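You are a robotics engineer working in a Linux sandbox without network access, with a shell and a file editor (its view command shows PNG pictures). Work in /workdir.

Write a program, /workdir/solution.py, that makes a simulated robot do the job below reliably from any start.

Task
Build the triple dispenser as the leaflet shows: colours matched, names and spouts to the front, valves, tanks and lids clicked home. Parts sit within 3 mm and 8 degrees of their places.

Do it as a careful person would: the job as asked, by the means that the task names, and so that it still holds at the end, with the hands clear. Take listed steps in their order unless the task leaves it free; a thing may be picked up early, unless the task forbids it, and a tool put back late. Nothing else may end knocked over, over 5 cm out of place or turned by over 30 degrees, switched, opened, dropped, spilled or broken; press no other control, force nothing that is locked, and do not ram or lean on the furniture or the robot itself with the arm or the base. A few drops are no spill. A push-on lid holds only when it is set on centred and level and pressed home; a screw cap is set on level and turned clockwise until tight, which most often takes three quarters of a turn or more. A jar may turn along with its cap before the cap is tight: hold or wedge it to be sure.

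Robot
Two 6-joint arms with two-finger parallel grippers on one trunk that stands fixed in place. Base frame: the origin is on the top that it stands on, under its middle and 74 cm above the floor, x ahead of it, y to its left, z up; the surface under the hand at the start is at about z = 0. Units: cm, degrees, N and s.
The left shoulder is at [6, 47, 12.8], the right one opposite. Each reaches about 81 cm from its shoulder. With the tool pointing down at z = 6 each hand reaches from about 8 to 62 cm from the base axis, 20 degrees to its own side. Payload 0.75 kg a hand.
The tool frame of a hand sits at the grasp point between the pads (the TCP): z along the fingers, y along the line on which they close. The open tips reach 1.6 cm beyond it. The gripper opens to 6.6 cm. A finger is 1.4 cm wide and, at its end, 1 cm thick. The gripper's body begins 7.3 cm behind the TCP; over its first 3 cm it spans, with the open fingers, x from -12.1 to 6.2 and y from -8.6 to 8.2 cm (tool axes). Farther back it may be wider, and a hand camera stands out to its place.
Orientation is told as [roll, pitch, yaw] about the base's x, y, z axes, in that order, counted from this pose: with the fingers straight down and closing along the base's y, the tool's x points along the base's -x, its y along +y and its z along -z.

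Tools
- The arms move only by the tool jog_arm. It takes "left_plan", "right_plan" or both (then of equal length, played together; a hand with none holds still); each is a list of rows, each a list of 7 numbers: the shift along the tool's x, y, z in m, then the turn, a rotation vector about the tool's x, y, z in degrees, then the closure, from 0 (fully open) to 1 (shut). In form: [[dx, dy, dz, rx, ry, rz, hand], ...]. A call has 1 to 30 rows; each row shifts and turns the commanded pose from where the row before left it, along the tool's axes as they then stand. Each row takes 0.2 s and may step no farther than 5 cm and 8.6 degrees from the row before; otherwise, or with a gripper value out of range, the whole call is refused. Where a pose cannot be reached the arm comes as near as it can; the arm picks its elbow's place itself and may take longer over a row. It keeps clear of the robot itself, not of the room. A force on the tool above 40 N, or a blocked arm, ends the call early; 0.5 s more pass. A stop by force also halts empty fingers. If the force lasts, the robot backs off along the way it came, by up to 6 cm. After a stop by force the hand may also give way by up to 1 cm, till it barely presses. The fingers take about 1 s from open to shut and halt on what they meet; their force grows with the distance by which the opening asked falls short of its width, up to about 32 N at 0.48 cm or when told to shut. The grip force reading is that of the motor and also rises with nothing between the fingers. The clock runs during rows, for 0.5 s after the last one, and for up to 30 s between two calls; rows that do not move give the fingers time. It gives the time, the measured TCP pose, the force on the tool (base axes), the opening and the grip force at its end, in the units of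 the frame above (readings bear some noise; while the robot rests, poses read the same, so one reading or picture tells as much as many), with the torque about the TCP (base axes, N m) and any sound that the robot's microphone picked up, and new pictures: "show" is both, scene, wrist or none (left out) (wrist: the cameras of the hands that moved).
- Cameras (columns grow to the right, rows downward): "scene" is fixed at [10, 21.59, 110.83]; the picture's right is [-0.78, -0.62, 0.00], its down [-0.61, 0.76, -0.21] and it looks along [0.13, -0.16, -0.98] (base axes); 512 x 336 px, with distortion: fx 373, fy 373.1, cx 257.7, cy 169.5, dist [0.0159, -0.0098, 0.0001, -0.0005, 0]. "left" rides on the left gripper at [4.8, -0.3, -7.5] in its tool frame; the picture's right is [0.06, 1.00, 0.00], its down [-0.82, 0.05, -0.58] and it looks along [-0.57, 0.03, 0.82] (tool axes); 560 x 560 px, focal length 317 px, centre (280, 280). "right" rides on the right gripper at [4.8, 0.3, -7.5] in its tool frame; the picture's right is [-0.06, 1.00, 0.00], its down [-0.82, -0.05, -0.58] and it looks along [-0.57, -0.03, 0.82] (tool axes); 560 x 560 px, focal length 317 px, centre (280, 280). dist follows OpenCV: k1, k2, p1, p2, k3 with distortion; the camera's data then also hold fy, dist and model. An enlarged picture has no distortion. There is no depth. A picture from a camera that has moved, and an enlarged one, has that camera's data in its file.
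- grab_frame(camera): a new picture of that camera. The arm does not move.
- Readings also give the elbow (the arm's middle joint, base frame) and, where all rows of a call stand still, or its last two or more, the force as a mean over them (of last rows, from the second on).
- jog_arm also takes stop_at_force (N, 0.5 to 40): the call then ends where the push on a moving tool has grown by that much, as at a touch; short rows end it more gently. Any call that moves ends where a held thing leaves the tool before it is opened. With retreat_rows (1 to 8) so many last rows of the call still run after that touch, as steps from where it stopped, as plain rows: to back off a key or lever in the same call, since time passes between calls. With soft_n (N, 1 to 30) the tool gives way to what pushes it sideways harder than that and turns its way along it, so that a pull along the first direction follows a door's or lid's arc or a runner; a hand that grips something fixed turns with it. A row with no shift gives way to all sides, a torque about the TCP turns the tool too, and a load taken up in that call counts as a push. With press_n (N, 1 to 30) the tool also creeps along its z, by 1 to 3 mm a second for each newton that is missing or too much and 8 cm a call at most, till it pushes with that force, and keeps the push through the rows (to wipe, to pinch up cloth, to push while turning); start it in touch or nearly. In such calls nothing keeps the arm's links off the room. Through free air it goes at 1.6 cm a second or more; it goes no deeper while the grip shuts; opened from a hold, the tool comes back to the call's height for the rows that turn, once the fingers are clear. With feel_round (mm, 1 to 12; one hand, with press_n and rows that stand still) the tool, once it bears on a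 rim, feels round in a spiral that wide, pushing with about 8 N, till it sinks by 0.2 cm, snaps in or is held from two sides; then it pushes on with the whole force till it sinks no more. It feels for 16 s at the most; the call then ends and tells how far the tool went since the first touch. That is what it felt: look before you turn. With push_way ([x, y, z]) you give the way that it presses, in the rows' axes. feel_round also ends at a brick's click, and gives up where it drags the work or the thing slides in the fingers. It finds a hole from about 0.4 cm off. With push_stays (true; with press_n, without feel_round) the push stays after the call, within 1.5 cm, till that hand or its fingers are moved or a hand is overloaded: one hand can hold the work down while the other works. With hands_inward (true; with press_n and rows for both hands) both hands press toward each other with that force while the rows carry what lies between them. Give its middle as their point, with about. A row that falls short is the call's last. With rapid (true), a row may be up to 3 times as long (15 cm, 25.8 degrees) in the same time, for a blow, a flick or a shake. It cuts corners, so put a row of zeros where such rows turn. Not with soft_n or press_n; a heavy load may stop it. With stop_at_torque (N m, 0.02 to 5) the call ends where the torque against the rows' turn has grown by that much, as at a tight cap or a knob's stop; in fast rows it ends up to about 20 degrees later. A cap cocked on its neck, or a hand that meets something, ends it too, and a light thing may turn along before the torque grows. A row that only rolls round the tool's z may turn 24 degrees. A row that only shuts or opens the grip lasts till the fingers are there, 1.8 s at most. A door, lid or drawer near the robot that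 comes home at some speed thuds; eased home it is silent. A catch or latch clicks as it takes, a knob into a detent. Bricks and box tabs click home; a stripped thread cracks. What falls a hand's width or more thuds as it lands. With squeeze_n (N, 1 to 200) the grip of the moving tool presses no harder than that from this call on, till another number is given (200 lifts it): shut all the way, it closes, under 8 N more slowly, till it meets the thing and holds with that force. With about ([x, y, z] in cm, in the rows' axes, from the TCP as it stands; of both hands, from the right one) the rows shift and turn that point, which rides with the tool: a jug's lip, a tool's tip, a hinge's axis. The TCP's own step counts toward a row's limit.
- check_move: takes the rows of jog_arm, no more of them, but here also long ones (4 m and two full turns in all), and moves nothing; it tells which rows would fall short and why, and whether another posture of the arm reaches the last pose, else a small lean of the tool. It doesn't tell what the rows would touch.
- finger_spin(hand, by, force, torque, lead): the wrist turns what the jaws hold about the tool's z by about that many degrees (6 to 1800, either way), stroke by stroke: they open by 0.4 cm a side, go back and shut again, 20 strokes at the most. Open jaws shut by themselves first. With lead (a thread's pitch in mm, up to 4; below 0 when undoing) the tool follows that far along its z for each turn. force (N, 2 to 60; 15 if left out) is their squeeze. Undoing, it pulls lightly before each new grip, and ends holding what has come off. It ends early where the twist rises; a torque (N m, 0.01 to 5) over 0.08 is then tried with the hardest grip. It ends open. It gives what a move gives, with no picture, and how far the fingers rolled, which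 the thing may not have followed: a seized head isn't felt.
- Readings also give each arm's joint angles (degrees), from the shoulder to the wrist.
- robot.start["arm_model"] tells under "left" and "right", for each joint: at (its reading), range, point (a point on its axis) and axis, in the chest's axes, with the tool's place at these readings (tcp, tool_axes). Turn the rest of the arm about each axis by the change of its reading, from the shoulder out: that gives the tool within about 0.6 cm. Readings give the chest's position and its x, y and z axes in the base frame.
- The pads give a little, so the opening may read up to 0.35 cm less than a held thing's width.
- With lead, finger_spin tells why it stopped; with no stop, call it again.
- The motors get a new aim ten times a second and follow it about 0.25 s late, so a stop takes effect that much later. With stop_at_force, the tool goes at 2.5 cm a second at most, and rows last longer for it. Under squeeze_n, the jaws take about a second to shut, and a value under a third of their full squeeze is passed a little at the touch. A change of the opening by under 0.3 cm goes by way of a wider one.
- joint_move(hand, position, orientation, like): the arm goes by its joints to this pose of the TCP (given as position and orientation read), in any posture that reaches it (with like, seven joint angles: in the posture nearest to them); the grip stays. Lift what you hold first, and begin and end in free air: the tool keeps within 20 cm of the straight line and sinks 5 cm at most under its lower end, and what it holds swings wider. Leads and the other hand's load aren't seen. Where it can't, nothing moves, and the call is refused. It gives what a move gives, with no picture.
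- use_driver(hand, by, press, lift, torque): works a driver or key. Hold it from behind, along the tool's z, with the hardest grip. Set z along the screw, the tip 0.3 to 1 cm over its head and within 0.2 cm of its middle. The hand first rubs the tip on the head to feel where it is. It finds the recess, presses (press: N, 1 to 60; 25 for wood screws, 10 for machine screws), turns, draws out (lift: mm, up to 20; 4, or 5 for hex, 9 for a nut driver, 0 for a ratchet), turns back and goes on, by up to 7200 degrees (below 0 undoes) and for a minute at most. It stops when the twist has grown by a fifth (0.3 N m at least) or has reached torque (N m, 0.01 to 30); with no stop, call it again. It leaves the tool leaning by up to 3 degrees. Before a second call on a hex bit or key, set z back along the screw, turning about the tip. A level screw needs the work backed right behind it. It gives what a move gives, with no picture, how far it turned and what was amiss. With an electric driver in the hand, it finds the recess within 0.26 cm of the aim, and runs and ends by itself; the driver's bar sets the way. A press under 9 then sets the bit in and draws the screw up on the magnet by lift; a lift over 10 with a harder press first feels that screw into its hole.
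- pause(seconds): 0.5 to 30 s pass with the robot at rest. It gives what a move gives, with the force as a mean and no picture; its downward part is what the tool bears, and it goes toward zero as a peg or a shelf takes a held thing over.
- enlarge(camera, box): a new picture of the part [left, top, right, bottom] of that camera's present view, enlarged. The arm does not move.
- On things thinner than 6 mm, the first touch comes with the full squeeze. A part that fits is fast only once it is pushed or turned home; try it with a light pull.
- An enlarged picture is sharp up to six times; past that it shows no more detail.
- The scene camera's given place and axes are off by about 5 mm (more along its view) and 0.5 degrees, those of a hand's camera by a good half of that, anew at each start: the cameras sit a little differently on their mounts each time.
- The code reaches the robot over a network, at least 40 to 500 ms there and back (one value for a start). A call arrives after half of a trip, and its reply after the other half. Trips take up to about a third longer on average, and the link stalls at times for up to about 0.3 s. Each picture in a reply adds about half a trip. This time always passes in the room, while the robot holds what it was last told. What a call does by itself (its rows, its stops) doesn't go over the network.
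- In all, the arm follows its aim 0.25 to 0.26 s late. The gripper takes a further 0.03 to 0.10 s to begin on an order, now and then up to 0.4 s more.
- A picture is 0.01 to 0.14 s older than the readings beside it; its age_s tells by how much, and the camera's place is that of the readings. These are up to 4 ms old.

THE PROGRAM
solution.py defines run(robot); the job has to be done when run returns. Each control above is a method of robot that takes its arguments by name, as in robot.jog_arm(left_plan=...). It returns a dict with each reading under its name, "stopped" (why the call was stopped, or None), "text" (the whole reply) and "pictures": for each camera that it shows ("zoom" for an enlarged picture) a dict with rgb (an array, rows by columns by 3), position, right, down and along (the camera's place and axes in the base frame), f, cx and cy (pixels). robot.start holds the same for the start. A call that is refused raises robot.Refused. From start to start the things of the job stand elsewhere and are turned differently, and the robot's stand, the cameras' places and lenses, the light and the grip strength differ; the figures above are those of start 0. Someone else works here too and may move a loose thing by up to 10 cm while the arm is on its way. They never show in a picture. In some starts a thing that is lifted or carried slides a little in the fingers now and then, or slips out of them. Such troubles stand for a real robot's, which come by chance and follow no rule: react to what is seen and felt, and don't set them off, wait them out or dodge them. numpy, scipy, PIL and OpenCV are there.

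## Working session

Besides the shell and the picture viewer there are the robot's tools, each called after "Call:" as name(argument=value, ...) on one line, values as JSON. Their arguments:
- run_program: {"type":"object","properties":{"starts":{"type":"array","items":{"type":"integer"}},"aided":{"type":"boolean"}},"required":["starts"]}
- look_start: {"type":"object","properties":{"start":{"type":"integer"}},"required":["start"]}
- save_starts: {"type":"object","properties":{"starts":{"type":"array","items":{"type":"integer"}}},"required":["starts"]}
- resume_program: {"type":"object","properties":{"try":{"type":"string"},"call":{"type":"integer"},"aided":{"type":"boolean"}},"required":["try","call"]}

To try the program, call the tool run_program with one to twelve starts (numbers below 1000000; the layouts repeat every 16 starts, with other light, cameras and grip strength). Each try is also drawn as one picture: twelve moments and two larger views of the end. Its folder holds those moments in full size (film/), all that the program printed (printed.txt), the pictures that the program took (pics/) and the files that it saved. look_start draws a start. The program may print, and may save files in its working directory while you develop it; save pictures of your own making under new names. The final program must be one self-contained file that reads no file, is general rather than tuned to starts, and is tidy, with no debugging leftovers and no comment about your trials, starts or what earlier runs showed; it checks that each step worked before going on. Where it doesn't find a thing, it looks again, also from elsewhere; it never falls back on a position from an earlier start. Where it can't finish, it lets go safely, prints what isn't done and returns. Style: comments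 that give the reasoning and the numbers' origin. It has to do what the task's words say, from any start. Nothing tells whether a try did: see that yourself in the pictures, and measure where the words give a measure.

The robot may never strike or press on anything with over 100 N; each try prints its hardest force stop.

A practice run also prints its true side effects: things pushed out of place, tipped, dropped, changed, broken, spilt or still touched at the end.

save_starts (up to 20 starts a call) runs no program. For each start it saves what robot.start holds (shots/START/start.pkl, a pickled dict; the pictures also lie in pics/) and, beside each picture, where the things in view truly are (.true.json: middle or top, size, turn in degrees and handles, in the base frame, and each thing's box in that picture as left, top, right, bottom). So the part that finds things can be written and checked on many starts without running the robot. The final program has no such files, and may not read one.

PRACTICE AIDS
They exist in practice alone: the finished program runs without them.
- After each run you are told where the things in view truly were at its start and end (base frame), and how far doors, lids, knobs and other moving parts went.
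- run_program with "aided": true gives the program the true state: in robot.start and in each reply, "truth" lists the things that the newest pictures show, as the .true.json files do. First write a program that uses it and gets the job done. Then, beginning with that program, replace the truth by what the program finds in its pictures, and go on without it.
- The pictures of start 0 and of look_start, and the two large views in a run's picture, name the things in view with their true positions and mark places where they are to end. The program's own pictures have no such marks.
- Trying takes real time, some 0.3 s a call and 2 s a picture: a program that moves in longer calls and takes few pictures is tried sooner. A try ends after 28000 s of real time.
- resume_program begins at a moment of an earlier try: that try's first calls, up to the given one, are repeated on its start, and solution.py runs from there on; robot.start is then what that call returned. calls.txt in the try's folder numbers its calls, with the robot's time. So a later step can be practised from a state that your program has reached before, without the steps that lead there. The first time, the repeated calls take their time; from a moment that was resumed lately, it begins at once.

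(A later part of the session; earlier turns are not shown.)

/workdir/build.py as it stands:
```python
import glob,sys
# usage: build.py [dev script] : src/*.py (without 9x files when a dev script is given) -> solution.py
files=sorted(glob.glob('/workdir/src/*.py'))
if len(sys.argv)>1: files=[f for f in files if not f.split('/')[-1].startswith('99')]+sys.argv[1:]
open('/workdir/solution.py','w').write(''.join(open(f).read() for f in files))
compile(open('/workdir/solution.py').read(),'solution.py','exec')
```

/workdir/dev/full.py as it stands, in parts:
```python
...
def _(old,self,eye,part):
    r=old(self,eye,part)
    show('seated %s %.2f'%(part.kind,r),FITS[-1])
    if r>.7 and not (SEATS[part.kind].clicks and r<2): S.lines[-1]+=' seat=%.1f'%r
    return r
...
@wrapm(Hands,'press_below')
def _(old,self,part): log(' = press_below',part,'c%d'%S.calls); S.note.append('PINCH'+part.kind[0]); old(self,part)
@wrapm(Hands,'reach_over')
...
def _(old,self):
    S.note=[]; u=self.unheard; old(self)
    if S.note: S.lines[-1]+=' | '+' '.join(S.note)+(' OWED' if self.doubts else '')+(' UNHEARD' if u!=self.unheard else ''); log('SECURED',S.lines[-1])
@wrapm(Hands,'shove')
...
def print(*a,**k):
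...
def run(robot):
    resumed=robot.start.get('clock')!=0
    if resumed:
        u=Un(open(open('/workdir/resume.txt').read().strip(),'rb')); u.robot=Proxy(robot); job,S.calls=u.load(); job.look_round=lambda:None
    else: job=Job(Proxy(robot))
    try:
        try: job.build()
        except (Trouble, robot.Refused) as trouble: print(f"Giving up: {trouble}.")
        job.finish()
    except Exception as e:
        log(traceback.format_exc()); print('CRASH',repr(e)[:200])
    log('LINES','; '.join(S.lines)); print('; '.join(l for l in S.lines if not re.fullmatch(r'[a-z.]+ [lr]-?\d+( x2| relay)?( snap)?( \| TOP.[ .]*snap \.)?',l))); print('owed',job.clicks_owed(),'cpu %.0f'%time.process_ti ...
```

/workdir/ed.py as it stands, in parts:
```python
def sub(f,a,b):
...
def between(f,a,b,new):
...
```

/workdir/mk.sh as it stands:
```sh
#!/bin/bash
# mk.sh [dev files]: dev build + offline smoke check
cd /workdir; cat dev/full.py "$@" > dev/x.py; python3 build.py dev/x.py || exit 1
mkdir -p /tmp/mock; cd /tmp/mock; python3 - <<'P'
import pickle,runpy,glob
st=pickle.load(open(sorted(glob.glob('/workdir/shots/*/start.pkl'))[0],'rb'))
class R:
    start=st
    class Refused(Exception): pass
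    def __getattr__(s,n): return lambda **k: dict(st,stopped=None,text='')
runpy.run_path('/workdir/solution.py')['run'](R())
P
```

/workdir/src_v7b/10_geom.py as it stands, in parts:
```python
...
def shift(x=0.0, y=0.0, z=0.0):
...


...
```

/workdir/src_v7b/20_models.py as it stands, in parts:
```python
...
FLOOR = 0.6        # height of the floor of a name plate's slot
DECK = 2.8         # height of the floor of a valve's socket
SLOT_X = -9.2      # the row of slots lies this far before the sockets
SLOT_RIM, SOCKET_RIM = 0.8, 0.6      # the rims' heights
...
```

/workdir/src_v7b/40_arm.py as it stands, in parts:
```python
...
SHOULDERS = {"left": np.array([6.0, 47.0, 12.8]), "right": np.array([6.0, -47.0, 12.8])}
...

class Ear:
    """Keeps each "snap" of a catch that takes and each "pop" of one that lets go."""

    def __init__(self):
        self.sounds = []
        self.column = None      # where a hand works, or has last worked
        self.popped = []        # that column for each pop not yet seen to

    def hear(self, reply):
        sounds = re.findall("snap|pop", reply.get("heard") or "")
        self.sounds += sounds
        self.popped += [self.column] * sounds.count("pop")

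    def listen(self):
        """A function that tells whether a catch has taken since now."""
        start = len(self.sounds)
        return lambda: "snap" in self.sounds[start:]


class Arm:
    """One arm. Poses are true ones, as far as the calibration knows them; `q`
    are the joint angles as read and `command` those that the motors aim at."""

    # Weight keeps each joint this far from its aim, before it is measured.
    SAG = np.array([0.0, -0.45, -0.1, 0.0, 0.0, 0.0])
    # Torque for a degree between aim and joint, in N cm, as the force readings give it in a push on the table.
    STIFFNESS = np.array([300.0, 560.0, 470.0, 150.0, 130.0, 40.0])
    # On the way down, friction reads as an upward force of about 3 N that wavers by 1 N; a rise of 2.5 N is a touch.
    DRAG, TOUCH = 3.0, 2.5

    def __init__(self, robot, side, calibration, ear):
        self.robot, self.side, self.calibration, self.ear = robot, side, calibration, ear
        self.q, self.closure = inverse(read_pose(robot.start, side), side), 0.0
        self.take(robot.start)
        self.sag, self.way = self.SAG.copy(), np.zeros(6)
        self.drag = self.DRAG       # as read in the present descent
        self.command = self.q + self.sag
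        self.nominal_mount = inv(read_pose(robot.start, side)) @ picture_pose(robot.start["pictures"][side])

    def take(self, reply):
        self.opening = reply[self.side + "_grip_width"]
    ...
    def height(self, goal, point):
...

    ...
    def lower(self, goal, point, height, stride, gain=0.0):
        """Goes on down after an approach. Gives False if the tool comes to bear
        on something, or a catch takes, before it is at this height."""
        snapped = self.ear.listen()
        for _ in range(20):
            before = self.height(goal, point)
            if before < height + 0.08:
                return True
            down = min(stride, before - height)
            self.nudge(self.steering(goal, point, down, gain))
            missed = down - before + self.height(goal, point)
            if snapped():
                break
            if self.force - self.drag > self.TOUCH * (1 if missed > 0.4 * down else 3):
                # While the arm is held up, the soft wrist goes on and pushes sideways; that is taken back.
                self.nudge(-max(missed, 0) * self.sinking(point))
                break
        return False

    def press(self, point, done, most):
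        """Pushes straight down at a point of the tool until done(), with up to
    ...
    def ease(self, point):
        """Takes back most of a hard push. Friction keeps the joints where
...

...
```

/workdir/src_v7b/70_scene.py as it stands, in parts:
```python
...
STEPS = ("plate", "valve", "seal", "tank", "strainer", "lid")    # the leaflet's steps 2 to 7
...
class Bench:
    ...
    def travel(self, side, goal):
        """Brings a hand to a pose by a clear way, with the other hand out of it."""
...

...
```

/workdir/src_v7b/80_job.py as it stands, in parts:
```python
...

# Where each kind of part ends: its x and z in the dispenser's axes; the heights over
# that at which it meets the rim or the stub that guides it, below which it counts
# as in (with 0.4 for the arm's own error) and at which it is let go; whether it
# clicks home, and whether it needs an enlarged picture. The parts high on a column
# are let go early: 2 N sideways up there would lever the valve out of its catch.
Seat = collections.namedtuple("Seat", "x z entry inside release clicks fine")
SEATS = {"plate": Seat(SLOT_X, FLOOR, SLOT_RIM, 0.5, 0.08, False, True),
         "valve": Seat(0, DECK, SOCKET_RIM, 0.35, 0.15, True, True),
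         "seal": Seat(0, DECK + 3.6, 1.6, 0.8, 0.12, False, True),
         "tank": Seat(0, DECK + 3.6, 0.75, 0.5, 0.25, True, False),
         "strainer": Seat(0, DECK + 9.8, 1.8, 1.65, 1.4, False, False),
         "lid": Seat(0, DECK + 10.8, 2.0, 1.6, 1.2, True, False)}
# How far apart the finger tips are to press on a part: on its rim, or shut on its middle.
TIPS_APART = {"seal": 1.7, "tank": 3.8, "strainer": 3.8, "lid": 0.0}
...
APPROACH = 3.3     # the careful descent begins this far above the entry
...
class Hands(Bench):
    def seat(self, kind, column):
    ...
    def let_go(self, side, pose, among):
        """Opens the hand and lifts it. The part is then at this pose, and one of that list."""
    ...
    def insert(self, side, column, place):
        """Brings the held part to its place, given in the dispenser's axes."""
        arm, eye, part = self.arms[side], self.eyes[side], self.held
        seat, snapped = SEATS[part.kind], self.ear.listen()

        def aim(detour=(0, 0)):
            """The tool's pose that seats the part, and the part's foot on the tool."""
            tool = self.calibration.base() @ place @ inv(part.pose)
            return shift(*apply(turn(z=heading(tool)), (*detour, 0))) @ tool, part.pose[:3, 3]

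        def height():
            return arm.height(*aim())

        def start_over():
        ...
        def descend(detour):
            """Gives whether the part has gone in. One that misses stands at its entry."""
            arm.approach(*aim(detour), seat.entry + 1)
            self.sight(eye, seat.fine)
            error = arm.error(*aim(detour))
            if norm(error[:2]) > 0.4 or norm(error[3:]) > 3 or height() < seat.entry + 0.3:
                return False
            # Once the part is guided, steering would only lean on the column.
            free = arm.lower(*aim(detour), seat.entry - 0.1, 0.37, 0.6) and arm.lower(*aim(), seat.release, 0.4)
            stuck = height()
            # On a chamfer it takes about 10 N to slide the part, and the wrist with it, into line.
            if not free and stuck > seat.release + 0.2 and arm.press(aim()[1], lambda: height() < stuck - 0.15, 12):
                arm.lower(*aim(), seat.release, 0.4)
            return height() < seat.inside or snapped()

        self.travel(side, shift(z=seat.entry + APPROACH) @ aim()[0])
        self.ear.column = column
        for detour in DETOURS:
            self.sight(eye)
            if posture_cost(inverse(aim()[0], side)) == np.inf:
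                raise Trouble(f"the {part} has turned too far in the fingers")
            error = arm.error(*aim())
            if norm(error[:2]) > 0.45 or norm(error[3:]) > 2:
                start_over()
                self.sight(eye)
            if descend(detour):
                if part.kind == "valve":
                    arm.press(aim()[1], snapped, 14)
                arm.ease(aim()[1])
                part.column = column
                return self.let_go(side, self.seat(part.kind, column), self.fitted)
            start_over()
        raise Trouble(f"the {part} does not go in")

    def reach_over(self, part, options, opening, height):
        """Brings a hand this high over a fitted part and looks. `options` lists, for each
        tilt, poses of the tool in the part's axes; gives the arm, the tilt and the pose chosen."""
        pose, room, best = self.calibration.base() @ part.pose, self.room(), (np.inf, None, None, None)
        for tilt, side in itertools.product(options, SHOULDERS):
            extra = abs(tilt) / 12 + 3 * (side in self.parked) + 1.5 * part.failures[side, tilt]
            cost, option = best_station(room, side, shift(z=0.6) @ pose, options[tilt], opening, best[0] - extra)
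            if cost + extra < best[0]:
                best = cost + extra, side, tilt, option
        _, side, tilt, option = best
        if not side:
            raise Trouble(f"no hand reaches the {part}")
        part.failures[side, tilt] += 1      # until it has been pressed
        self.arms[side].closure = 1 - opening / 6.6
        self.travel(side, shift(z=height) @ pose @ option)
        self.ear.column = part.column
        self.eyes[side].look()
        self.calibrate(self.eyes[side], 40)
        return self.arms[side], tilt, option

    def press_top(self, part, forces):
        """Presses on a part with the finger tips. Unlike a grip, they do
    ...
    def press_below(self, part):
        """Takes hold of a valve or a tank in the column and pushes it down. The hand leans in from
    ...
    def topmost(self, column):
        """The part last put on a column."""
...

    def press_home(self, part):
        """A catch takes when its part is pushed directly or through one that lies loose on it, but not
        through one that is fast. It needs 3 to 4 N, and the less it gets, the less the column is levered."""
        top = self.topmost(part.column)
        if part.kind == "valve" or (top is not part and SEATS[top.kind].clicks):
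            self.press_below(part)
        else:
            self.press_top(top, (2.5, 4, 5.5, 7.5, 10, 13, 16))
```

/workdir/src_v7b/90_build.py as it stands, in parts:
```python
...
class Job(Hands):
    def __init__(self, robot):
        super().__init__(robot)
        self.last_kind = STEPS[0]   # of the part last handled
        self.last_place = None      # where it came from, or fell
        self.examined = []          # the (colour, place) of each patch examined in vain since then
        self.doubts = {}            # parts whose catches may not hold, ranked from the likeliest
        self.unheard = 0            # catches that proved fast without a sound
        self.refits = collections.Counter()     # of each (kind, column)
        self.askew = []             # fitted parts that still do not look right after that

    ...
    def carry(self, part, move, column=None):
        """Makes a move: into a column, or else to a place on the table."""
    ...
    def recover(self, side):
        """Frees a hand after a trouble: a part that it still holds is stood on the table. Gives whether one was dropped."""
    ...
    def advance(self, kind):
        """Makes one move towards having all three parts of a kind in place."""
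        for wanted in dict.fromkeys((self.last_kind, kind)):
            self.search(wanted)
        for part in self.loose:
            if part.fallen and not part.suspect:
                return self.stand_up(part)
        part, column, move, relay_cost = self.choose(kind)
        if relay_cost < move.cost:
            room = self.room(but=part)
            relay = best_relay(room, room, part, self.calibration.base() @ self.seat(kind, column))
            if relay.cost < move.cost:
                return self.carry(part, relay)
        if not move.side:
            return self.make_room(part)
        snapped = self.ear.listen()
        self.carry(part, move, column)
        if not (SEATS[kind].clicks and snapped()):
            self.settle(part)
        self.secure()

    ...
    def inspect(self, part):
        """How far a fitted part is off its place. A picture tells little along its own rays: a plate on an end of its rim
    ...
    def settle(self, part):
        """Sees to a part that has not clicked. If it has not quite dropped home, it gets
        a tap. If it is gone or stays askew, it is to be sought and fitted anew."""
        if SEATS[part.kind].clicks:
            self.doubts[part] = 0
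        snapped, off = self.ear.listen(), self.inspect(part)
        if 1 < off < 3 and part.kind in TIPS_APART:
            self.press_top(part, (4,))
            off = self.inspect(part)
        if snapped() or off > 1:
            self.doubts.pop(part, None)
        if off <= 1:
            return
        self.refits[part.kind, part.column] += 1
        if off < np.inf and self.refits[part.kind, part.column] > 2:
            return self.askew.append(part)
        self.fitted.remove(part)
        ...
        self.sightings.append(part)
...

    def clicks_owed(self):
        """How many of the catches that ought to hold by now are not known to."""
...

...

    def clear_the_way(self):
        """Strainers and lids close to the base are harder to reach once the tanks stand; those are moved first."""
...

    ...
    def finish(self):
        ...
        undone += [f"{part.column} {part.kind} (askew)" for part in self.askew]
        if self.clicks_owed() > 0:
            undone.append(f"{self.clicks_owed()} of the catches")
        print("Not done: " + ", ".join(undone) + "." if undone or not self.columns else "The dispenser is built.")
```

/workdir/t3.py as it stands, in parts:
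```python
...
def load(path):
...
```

```bash
cd /workdir && cat > e.py <<'P'
from ed import *
between('src/40_arm.py','class Ear:','class Arm:','''class Ear:
    """Follows the catches by ear: one that takes says "snap", one that lets go "pop". A sound does not
    tell which catch it was, so there are odds for each set of (kind, column) that may be the fast ones."""

    # How readily each catch lets go. A valve's has the whole column for a lever.
    FRAILTY = {"valve": 1.0, "tank": 0.05, "lid": 0.01}
    UNLIKELY = 0.02     # that a hand disturbs another column, or that a loose catch withstands a full push
    MISSED = 0.004      # that the microphone misses a click

    def __init__(self):
        self.odds = {frozenset(): 1.0}
        self.work = STEPS[0], None      # the kind and column that a hand works at, or has last worked at
        self.snaps = 0

    def weigh(self, outcomes):
        """Bayes' rule: `outcomes(fast)` lists what may have become of a set, each with its likelihood."""
        odds = collections.Counter()
        for fast, chance in self.odds.items():
            for after, likelihood in outcomes(fast):
                odds[after] += chance * likelihood
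        total = sum(odds.values())
        self.odds = {fast: chance / total for fast, chance in odds.items()}

    def takings(self, fast):
        """What a push may make of a set. It reaches a catch through parts that lie loose, but hardly through a fast one."""
        (top, column), likelihood = self.work, 1.0
        for kind in STEPS[STEPS.index(top)::-1]:
            if (kind, column) in fast:
                likelihood *= self.UNLIKELY
            elif kind in self.FRAILTY:
                yield fast | {(kind, column)}, likelihood

    def losses(self, fast):
        for kind, column in fast:
            yield fast - {(kind, column)}, self.FRAILTY[kind] * (1 if column == self.work[1] else self.UNLIKELY)

    def hear(self, reply):
        for sound in re.findall("snap|pop", reply.get("heard") or ""):
            self.snaps += sound == "snap"
            self.weigh(lambda fast: [(fast, self.MISSED), *(self.takings if sound == "snap" else self.losses)(fast)])

    def note_silence(self):
        """A full push has brought no click: most likely there was nothing loose under it."""
        def outcomes(fast):
            takings = list(self.takings(fast))
            yield fast, self.UNLIKELY ** sum(likelihood for _, likelihood in takings)
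            yield from ((after, likelihood * self.MISSED) for after, likelihood in takings)

        self.weigh(outcomes)

    def doubt(self, kind, column):
        """The chance that a part is not fast."""
        return sum(chance for fast, chance in self.odds.items() if (kind, column) not in fast)

    def is_fast(self, kind, column):
        return self.doubt(kind, column) < 0.1

    def listen(self):
        """A function that tells whether a catch has taken since now."""
        start = self.snaps
        return lambda: self.snaps > start


''')
sub('src/80_job.py','''        seat, snapped = SEATS[part.kind], self.ear.listen()

        def aim''','''        seat, clicked = SEATS[part.kind], functools.partial(self.ear.is_fast, part.kind, column)

        def aim''')
sub('src/80_job.py','return height() < seat.inside or snapped()','return height() < seat.inside or clicked()')
sub('src/80_job.py','''        self.travel(side, shift(z=seat.entry + APPROACH) @ aim()[0])
        self.ear.column = column
''','''        self.ear.work = part.kind, column
        self.travel(side, shift(z=seat.entry + APPROACH) @ aim()[0])
''')
sub('src/80_job.py','''                    arm.press(aim()[1], snapped, 14)
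                arm.ease(aim()[1])
                part.column = column
                return self.let_go(side, self.seat(part.kind, column), self.fitted)
            start_over()
''','''                    arm.press(aim()[1], clicked, 14)
                arm.ease(aim()[1])
                part.column = column
                return self.let_go(side, self.seat(part.kind, column), self.fitted)
            start_over()
''')
sub('src/80_job.py','self.ear.column = part.column','self.ear.work = part.kind, part.column')
between('src/80_job.py','    def press_home(self, part):',None,'''    def press_home(self, part):
        """Pushes a part that clicks: from the top of its column if no other catch is in between.
        It needs 3 to 4 N, and the less it gets, the less the column is levered."""
        top, snapped = self.topmost(part.column), self.ear.listen()
        if part.kind == "valve" or (top is not part and top.kind in Ear.FRAILTY):
            self.press_below(part)
        else:
            self.press_top(top, (2.5, 4, 5.5, 7.5, 10, 13, 16))
        if not snapped():
            self.ear.note_silence()
''')
between('src/80_job.py','# Where each kind of part ends','# How far apart the finger','''# Where each kind of part ends: its x and z in the dispenser's axes; the heights over
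# that at which it meets the rim or the stub that guides it, below which it counts
# as in (with 0.4 for the arm's own error) and at which it is let go; and whether
# it needs an enlarged picture. The parts high on a column are let go
# early: 2 N sideways up there would lever the valve out of its catch.
Seat = collections.namedtuple("Seat", "x z entry inside release fine")
SEATS = {"plate": Seat(SLOT_X, FLOOR, SLOT_RIM, 0.5, 0.08, True),
         "valve": Seat(0, DECK, SOCKET_RIM, 0.35, 0.15, True),
         "seal": Seat(0, DECK + 3.6, 1.6, 0.8, 0.12, True),
         "tank": Seat(0, DECK + 3.6, 0.75, 0.5, 0.25, False),
         "strainer": Seat(0, DECK + 9.8, 1.8, 1.65, 1.4, False),
         "lid": Seat(0, DECK + 10.8, 2.0, 1.6, 1.2, False)}
''')
sub('src/90_build.py','''        self.doubts = {}            # parts whose catches may not hold, ranked from the likeliest
        self.unheard = 0            # catches that proved fast without a sound
''','')
sub('src/90_build.py','''        snapped = self.ear.listen()
        self.carry(part, move, column)
        if not (SEATS[kind].clicks and snapped()):
''','''        self.carry(part, move, column)
        if not self.ear.is_fast(kind, column):
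''')
sub('src/90_build.py','''        if SEATS[part.kind].clicks:
            self.doubts[part] = 0
        snapped, off = self.ear.listen(), self.inspect(part)
''','''        off = self.inspect(part)
''')
sub('src/90_build.py','''        if snapped() or off > 1:
            self.doubts.pop(part, None)
        if off <= 1:
''','''        if off <= 1 or self.ear.is_fast(part.kind, part.column):
''')
between('src/90_build.py','    def clicks_owed(self):','    def clear_the_way','''    def unclicked(self):
        """The parts whose catches ought to hold by now, but are not known to."""
        return [part for part in self.fitted if part.kind in Ear.FRAILTY and not self.ear.is_fast(part.kind, part.column)]

    def secure(self):
        """Presses parts home, the likeliest to be loose first. A valve that is
        fast may let go under the fingers, so at even odds it is tried last."""
        troubles = collections.Counter()

        def urgency(part):
            return self.ear.doubt(part.kind, part.column) / 3 ** troubles[part] * (0.7 if part.kind == "valve" else 1)

        for _ in range(12):
            if not self.unclicked():
                return
            part = max(self.unclicked(), key=urgency)
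            try:
                self.press_home(part)
                part.failures.clear()
            except Trouble as trouble:
                print(f"Going on: {trouble}.")
                troubles[part] += 1
                for side in set(SHOULDERS) - self.parked:
                    self.recover(side)

''')
sub('src/90_build.py','''        if self.clicks_owed() > 0:
            undone.append(f"{self.clicks_owed()} of the catches")
''','''        undone += [f"{part.column} {part.kind} (not clicked home)" for part in self.unclicked()]
''')
# dev wrapper
sub('dev/full.py',"not (SEATS[part.kind].clicks and r<2)","not (part.kind in Ear.FRAILTY and r<2)")
sub('dev/full.py',"S.note=[]; u=self.unheard; old(self)","S.note=[]; old(self)")
sub('dev/full.py',"(' OWED' if self.doubts else '')+(' UNHEARD' if u!=self.unheard else '')","(' OWED' if self.unclicked() else '')")
sub('dev/full.py',"print('owed',job.clicks_owed(),","print('owed',len(job.unclicked()),'%.3f'%max(job.ear.odds.values()),")
sub('dev/full.py',"S.note.append('PINCH'+part.kind[0])","S.note.append('PINCH'+part.column[0]+'.'+part.kind[0])")
P
python3 e.py && grep -n "clicks\|STEPS =" src/*.py && sed -n 1,16p src/70_scene.py && sed -n 1,30p src/20_models.py
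```

```text
src/70_scene.py:7:STEPS = ("plate", "valve", "seal", "tank", "strainer", "lid")    # the leaflet's steps 2 to 7
src/70_scene.py:103:        fast = [part for part in self.fitted if SEATS[part.kind].clicks]
src/80_job.py:301:        """Pushes a part that clicks: from the top of its column if no other catch is in between.


# ---------------------------------------------------------------------------
# The workbench: what is where, and moving and looking among it.
# ---------------------------------------------------------------------------

STEPS = ("plate", "valve", "seal", "tank", "strainer", "lid")    # the leaflet's steps 2 to 7
PLAIN = {"seal": "black", "strainer": "white"}                   # these fit any column
MIRROR = {"left": 1, "right": -1}
FAINT = 15                                                       # a chance patch of colour can have this much evidence
LEANS = (0, -20, 20, -35, 35)                                    # a hand's tilts for looking at things from the side


class Bench:
    def __init__(self, robot):
        self.calibration, self.ear = Calibration(), Ear()


# ---------------------------------------------------------------------------
# Shapes. Every thing is a list of convex solids, so that its outline in a
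# picture is the hull of the projected corners.
# ---------------------------------------------------------------------------

class Solid:
    """A convex solid. `colour` names what sets its outline off from the
    background (None: it only hides other things). A `hole` is an opening in a
    face of that colour. A `pale` solid looks white in places."""

    def __init__(self, corners, colour=None, hole=False, pale=False):
        self.corners, self.colour, self.hole, self.pale = np.asarray(corners, float), colour, hole, pale
        self.planes = np.unique(np.round(ConvexHull(self.corners).equations, 5), axis=0)


def box(xs, ys, zs, radius=0.0):
    """The corners of a box between these bounds, its edges rounded by `radius`."""
    bounds = np.array([xs, ys, zs], float)
    middle, half = bounds.mean(1), np.ptp(bounds, axis=1) / 2
    signs = np.array(list(itertools.product((-1, 1), repeat=3)))
    ways = np.r_[np.eye(3), (1 - np.eye(3)) / 2 ** 0.5] if radius else np.zeros((1, 3))
    return np.concatenate([middle + signs * (half - radius + radius * way) for way in ways])


def lathe(*rings, n=40):
    """The corners of a round body with these (radius, height) rings."""
    a = np.arange(n) * 2 * np.pi / n
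    return np.concatenate([np.c_[r * np.cos(a), r * np.sin(a), np.full(n, z)] for r, z in rings])
```

```bash
cd /workdir && cat src/70_scene.py
```

```text
# ---------------------------------------------------------------------------
# The workbench: what is where, and moving and looking among it.
# ---------------------------------------------------------------------------

STEPS = ("plate", "valve", "seal", "tank", "strainer", "lid")    # the leaflet's steps 2 to 7
PLAIN = {"seal": "black", "strainer": "white"}                   # these fit any column
MIRROR = {"left": 1, "right": -1}
FAINT = 15                                                       # a chance patch of colour can have this much evidence
LEANS = (0, -20, 20, -35, 35)                                    # a hand's tilts for looking at things from the side


class Bench:
    def __init__(self, robot):
        self.calibration, self.ear = Calibration(), Ear()
        self.arms = {side: Arm(robot, side, self.calibration, self.ear) for side in SHOULDERS}
        self.eyes = {side: Eye(arm) for side, arm in self.arms.items()}
        self.surroundings = [Thing("robot", None, np.eye(4), robot_solids())]
        self.columns = {}       # colour -> y in the dispenser's axes
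        self.fitted = []        # parts on the dispenser, in its axes
        self.sightings = []     # all that ever looked like a part on the table
        self.loose = []         # those of them that are believed, the surest first
        self.held = None        # the part in a hand, in the tool's axes
        self.upset = False      # whether anything has fallen; from then on, a new sighting is suspect
        self.parked = set()
        self.guarded = {}

    def dispenser(self, parts, base=True):
        """The base with these fitted parts, as a list of one thing or none."""
        solids = base_solids(self.columns) if base and self.columns else []
        solids += [Solid(apply(part.pose, s.corners), s.colour, s.hole) for part in parts for s in part.solids]
        return [Thing("dispenser", None, self.calibration.base(), solids)] if solids else []

    def fixed(self):
        return self.surroundings + self.dispenser(self.fitted)

    def things(self, but=None):
        return self.fixed() + [part for part in self.loose if part is not but]

    def room(self, but=None, more=()):
        return Room(self.things(but) + list(more), self.guard)

    def guard(self, side, pose):
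        """Close to an arm's foot the robot is asked whether the hand may go there,
        and best with 0.7 cm to spare, since the aim runs ahead of the hand."""
        towards = (SHOULDERS[side] - pose[:3, 3]) * (1, 1, 0)
        points = apply(pose, hand_points(6.6))
        if norm(points[points[:, 2] < 12, :2] - SHOULDERS[side][:2], axis=1).min(initial=np.inf) > 14:
            return 0.0
        key = side, np.round(pose, 1).tobytes()
        if key not in self.guarded:
            self.guarded[key] = next((cost for spare, cost in ((0.7, 0.0), (0, 3.0))
                                      if self.arms[side].may_go(shift(*spare * towards / norm(towards)) @ pose)), np.inf)
        return self.guarded[key]

    def travel(self, side, goal):
        """Brings a hand to a pose by a clear way, with the other hand out of it."""
        for other in set(SHOULDERS) - {side} - self.parked:
            self.park(other)
        self.parked.discard(side)
        self.cross(side, goal)

    def park(self, side):
        self.cross(side, tool_at(27, 47 * MIRROR[side], 23))
        self.parked.add(side)

    def cross(self, side, goal):
        arm = self.arms[side]
        points = hand_points(round(arm.opening, 1))
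        if self.held:
            points = np.r_[points, apply(self.held.pose, self.held.corners[::3])]
        path = find_path(self.room(), side, arm.pose(), goal, points)
        if path is None:
            raise Trouble("there is no clear way")
        arm.follow([q - self.calibration.offsets(side) for q in path])

    def look_at(self, point, distance, sides, yaws=range(0, 360, 30), tilts=(0, -15, -30), dislike=lambda camera: 0.0):
        """Takes a picture with a point in the part of it that the fingers leave
        free, from the nearest vantage that suits. Gives the eye, or None."""
        room, best = self.room(), (np.inf, None, None)
        for side, yaw, tilt in itertools.product(sides, yaws, tilts):
            arm = self.arms[side]
            ray = self.eyes[side].view.rays(np.array([280.0, 115.0]))
            pose = tool_at(0, 0, 0, yaw, tilt)
            pose[:3, 3] = point - apply(pose @ arm.mount(), ray / norm(ray) * distance)
            q = inverse(pose, side)
            cost = posture_cost(q) + dislike(pose @ arm.mount())
            if cost < best[0]:
                cost += np.abs(q - arm.q).max() / 150 + (side in self.parked)
                gap, lowest = room.clearance(q, side, hand_points(6.6))
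                if cost < best[0] and gap > 2 and lowest > 4:
                    best = cost, side, pose
        _, side, pose = best
        if side:
            self.travel(side, pose)
            self.eyes[side].look()
        return self.eyes.get(side)

    def calibrate(self, eye, least=80, view=None):
        """Fits the dispenser in the eye's picture, and so learns where the hand
        truly is. Parts that have play in their places only hide other things."""
        fast = [part for part in self.fitted if SEATS[part.kind].clicks]
        slack = self.dispenser([part for part in self.fitted if part not in fast], base=False)
        others = eye.scene(self.loose + slack) + eye.fingers() + eye.carried(self.held)
        expect = eye.expectation(np.eye(4), True)
        fit = eye.fit(self.dispenser(fast)[0].solids, expect, MODEL_ERROR, others, view)
        good = fit.support > 0.55 and fit.hits >= least
        if good:
            self.calibration.update(expect, fit, MODEL_ERROR)
        return good

    def find_dispenser(self):
        for side, x, y in (("left", 26, 11), ("left", 32, 2), ("left", 32, 24), ("right", 28, -12), ("left", 20, 18)):
            self.travel(side, tool_at(x, y, 26))
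            eye = self.eyes[side]
            eye.look()
            score, pose, order = eye.find_dispenser()
            if score > 1.7:
                self.calibration.state[Calibration.BASE] = *pose[:3, 3], heading(pose)
                self.columns = dict(zip(order, (PITCH, 0.0, -PITCH)))
                if self.calibrate(eye, 200):
                    return eye
                self.columns = {}
        raise Trouble("the dispenser's base is not to be seen")

    def find_leaflet(self, eye):
        """It stands behind the dispenser and is about as tall as the hands are high."""
        poses = self.calibration.base() @ np.array([
            shift(x, y) @ turn(z=yaw) for yaw in range(-12, 13, 2) for x in np.arange(8, 32, 0.5) for y in range(-16, 17)])
        scores = eye.leaflet_scores(poses)
        middle = apply(self.calibration.base(), (20, 0, 0))
        for distance in (40, 46):
            eye = self.look_at(middle, distance, [eye.arm.side], yaws=(-30, 0, 30), tilts=(-30, -40),
                               dislike=lambda camera: abs(camera[1, 3] - middle[1]) / 5) or eye
            scores += eye.leaflet_scores(poses)
            if scores.max() > 12:
                self.surroundings.append(Thing("leaflet", None, poses[scores.argmax()], leaflet_solids()))
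                return

    def calibrate_arm(self, side):
        """Three views with the wrist turned differently tell the joints' offsets apart."""
        middle, good = apply(self.calibration.base(), (-4, 0, 2)), 0
        for yaw, distance in ((20, 28), (80, 24), (-40, 23), (50, 30), (-10, 26), (110, 28)):
            yaws = [-MIRROR[side] * (yaw + change) for change in (0, 15, 30)]
            eye = good < 3 and self.look_at(middle, distance, [side], yaws)
            good += bool(eye and self.calibrate(eye))
        if not good:
            raise Trouble(f"the {side} camera does not make out the base")

    def survey(self, side):
        """Looks over one side of the table in overlapping strips, and yields the eye after each."""
        eye, middle = self.eyes[side], self.calibration.state[1] + 11 * MIRROR[side]
        outer = 40 * MIRROR[side]
        for x, y, z, tilt in ((18, middle, 28, 0), (29, middle, 28, 0), (36, middle, 25, -16),
                              (42, outer, 27, -12), (32, outer, 30, 0), (20, outer * 0.85, 30, 0)):
            options = (tool_at(x, y + MIRROR[side] * more, z, 0, tilt) for more in range(0, 30, 3))
            pose = next((pose for pose in options if posture_cost(inverse(pose, side)) < 1.6), None)
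            if pose is not None:
                self.travel(side, pose)
                eye.look()
                yield eye

    def notice(self, eye):
        """Adds the parts in the eye's picture to the sightings."""
        for seen in eye.spot(self.fixed() + [part for part in self.loose if part.fallen]):
            part = next((part for part in self.sightings
                         if str(part) == str(seen) and norm(part.middle() - seen.middle()) < 2 and not part.fallen), None)
            if part is None:
                self.sightings.append(seen)
                part, seen.suspect = seen, self.upset
            else:
                if seen.evidence > min(part.evidence, 25):
                    part.shift_to(seen.pose)
                part.evidence = max(part.evidence, seen.evidence + 0.3 * min(part.evidence, seen.evidence))
            if not (part.front_known or part.suspect) and seen.evidence > FAINT:
                eye.read_front(part, self.things(but=part))
        self.believe()

    def examine(self, part, near):
        """Finds out from two to six sides whether a part is near a point, and how it lies."""
        def dislike(camera):
            """The first view is from above, the next three spread round that, and the last two face the part's front."""
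            way = camera[:3, 3] - near
            hidden = room.distance(near + np.outer(np.linspace(0.25, 1, 8), way)) < 1
            steep, facing = angle_between(way, (0, 0, 1)) / 15, angle_between(way, -part.pose[:3, 0]) / 10
            alike = sum(max(0, 55 - angle_between(way, shot.camera[:3, 3] - near)) / 10 for shot in shots)
            return steep * (not shots) + facing * (len(shots) > 3) + 5 * hidden + alike

        # Suspect sightings hereabouts are likely this very part, seen amiss.
        self.sightings = [other for other in self.sightings
                          if other is not part and not (other.suspect and norm((other.middle() - near)[:2]) < 4)]
        self.believe()
        # A part that the hand has laid down most likely still points that way.
        room, shots, axis = self.room(), [], 0.8 * part.pose[:3, 2] if part.fallen else np.array([0, 0, 0.01])
        known = self.fixed() + [other for other in self.loose if not other.suspect]
        for count in range(1, 7):
            eye = self.look_at(near, 22, SHOULDERS, tilts=LEANS, dislike=dislike)
            if not eye:
                return False
            self.calibrate(eye, 150)
            shots.append(Shot(eye.zoom(near, 7), eye.arm.camera(), eye.scene(known) + eye.fingers(0.3), part.colour))
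            if count not in (1, 3):
                score, part.resting, part.pose, lead = find_pose(shots, part, near, axis)
                if score < (0.45 if count < 4 else 0.57):
                    return False
                if count > 3 and (lead > 1 or part.kind == "seal"):
                    break
        part.suspect, part.fallen, part.evidence = False, not (part.resting and part.pose[2, 2] > 0.98), 500
        part.front_known = lead > 1 or part.kind not in GRASP_YAWS
        part.shift_to(shift(z=-part.lowest(part.pose) * part.resting) @ part.pose)
        self.sightings.append(part)
        self.believe()
        return True

    def believe(self):
        """Keeps the surest sighting in each place. A faint one counts only for a part that is still missing."""
        self.loose = []
        for part in sorted(self.sightings, key=lambda part: -part.evidence):
            wanted = (3 if part.kind in PLAIN else 1) - sum(str(other) == str(part) for other in self.fitted)
            missing = wanted > sum(str(other) == str(part) for other in self.loose)
            apart = all(norm((part.middle() - other.middle())[:2]) > 2.5 for other in self.loose)
            if apart and (missing or (wanted and part.evidence > FAINT + 5)):
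                self.loose.append(part)

    def forget(self, part):
        """Drops a part from the table, with all else that was seen in its place."""
        self.sightings = [other for other in self.sightings
                          if other is not part and (other in self.loose or norm((other.middle() - part.middle())[:2]) > 2.5)]
        self.believe()
```

```bash
cd /workdir && cat > e.py <<'P'
from ed import *
sub('src/70_scene.py','if SEATS[part.kind].clicks]','if part.kind in Ear.FRAILTY]')
P
python3 e.py && python3 build.py && cat > te.py <<'P'
import runpy,pickle,time
G=runpy.run_path('solution.py'); Ear=G['Ear']
out=pickle.load(open('ev.pkl','rb'))
for k,seq in out.items():
    if k[:3] in('040','042'): continue
    e=Ear(); fitted=[]; t=time.time(); msgs=[]
    for a,kd,c,s in seq:
        if a in('top','below') and kd in Ear.FRAILTY or (a=='top' and kd=='strainer'):
            un=[p for p in fitted if p[0] in Ear.FRAILTY and not e.is_fast(*p)]
            want=max(un,key=lambda p:e.doubt(*p)*(.7 if p[0]=='valve' else 1)) if un else None
            if want!=(kd,c): msgs.append('did %s %s, would %s (%.2f) -> %s'%(c,kd,want,e.doubt(*want) if want else 0,s))
        if a=='ins':
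            un=[p for p in fitted if p[0] in Ear.FRAILTY and not e.is_fast(*p)]
            if un: msgs.append('went on with %s'%un)
        if a!='relay': e.work=kd,c
        e.hear({'heard':', '.join(s)})
        if a in('top','below') and 'snap' not in s and kd in Ear.FRAILTY: e.note_silence()
        if a=='ins' and '!' not in s: fitted.append((kd,c))
    un=[p for p in fitted if p[0] in Ear.FRAILTY and not e.is_fast(*p)]
    if msgs or un: print(k,len(e.odds),'%.2fs'%(time.time()-t),'END',un,*msgs[:8],sep='\n   ')
P
python3 te.py
```

```text
043_start132
   512
   0.01s
   END
   []
   did green valve, would ('valve', 'blue') (0.59) -> ['snap']
   did blue valve, would ('valve', 'orange') (0.82) -> []
049_start142
   8
   0.00s
   END
   [('valve', 'orange')]
   went on with [('valve', 'orange')]
   went on with [('valve', 'orange')]
   went on with [('valve', 'orange')]
   went on with [('valve', 'orange')]
   went on with [('valve', 'orange')]
   went on with [('valve', 'orange'), ('valve', 'green')]
   went on with [('valve', 'orange'), ('valve', 'green')]
050_start145
   64
   0.00s
   END
   [('valve', 'blue')]
050_start153
   8
   0.00s
   END
   [('tank', 'green')]
052_start168
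   512
   0.02s
   END
   []
   went on with [('valve', 'green')]
052_start170
   32
   0.00s
   END
   [('tank', 'orange')]
052_start171
   512
   0.01s
   END
   []
   went on with [('tank', 'blue')]
052_start172
   512
   0.01s
   END
   []
   went on with [('tank', 'orange')]
052_start174
   512
   0.01s
   END
   []
   went on with [('tank', 'blue')]
   did green tank, would ('tank', 'blue') (1.00) -> ['snap', 'pop']
   did green valve, would ('tank', 'blue') (1.00) -> ['snap']
   went on with [('tank', 'blue')]
   went on with [('tank', 'blue')]
   did orange tank, would ('tank', 'blue') (1.00) -> ['snap']
   went on with [('tank', 'blue')]
052_start176
   512
   0.01s
   END
   []
   went on with [('tank', 'orange')]
052_start178
   512
   0.01s
   END
   []
   went on with [('tank', 'blue')]
   did green tank, would ('tank', 'blue') (1.00) -> ['snap']
   went on with [('tank', 'blue')]
052_start179
   1
   0.00s
   END
   [('valve', 'orange')]
064_start218
   512
   0.03s
   END
   []
   did orange valve, would ('tank', 'orange') (0.49) -> ['pop', 'snap', 'pop']
   did orange valve, would ('tank', 'orange') (0.92) -> ['snap']
   did blue valve, would ('tank', 'orange') (0.92) -> ['pop', 'snap']
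   did blue valve, would ('tank', 'orange') (0.95) -> []
   did green valve, would ('tank', 'orange') (0.95) -> ['pop', 'snap']
   did green valve, would ('tank', 'orange') (0.98) -> []
   did orange valve, would ('tank', 'orange') (0.98) -> []
   did blue valve, would ('tank', 'orange') (0.98) -> ['pop', 'snap']
```

```bash
cd /workdir && ./mk.sh 2>&1 | tail -3
```

```text
CRASH KeyError('zoom')

owed 0 1.000 cpu 10
```

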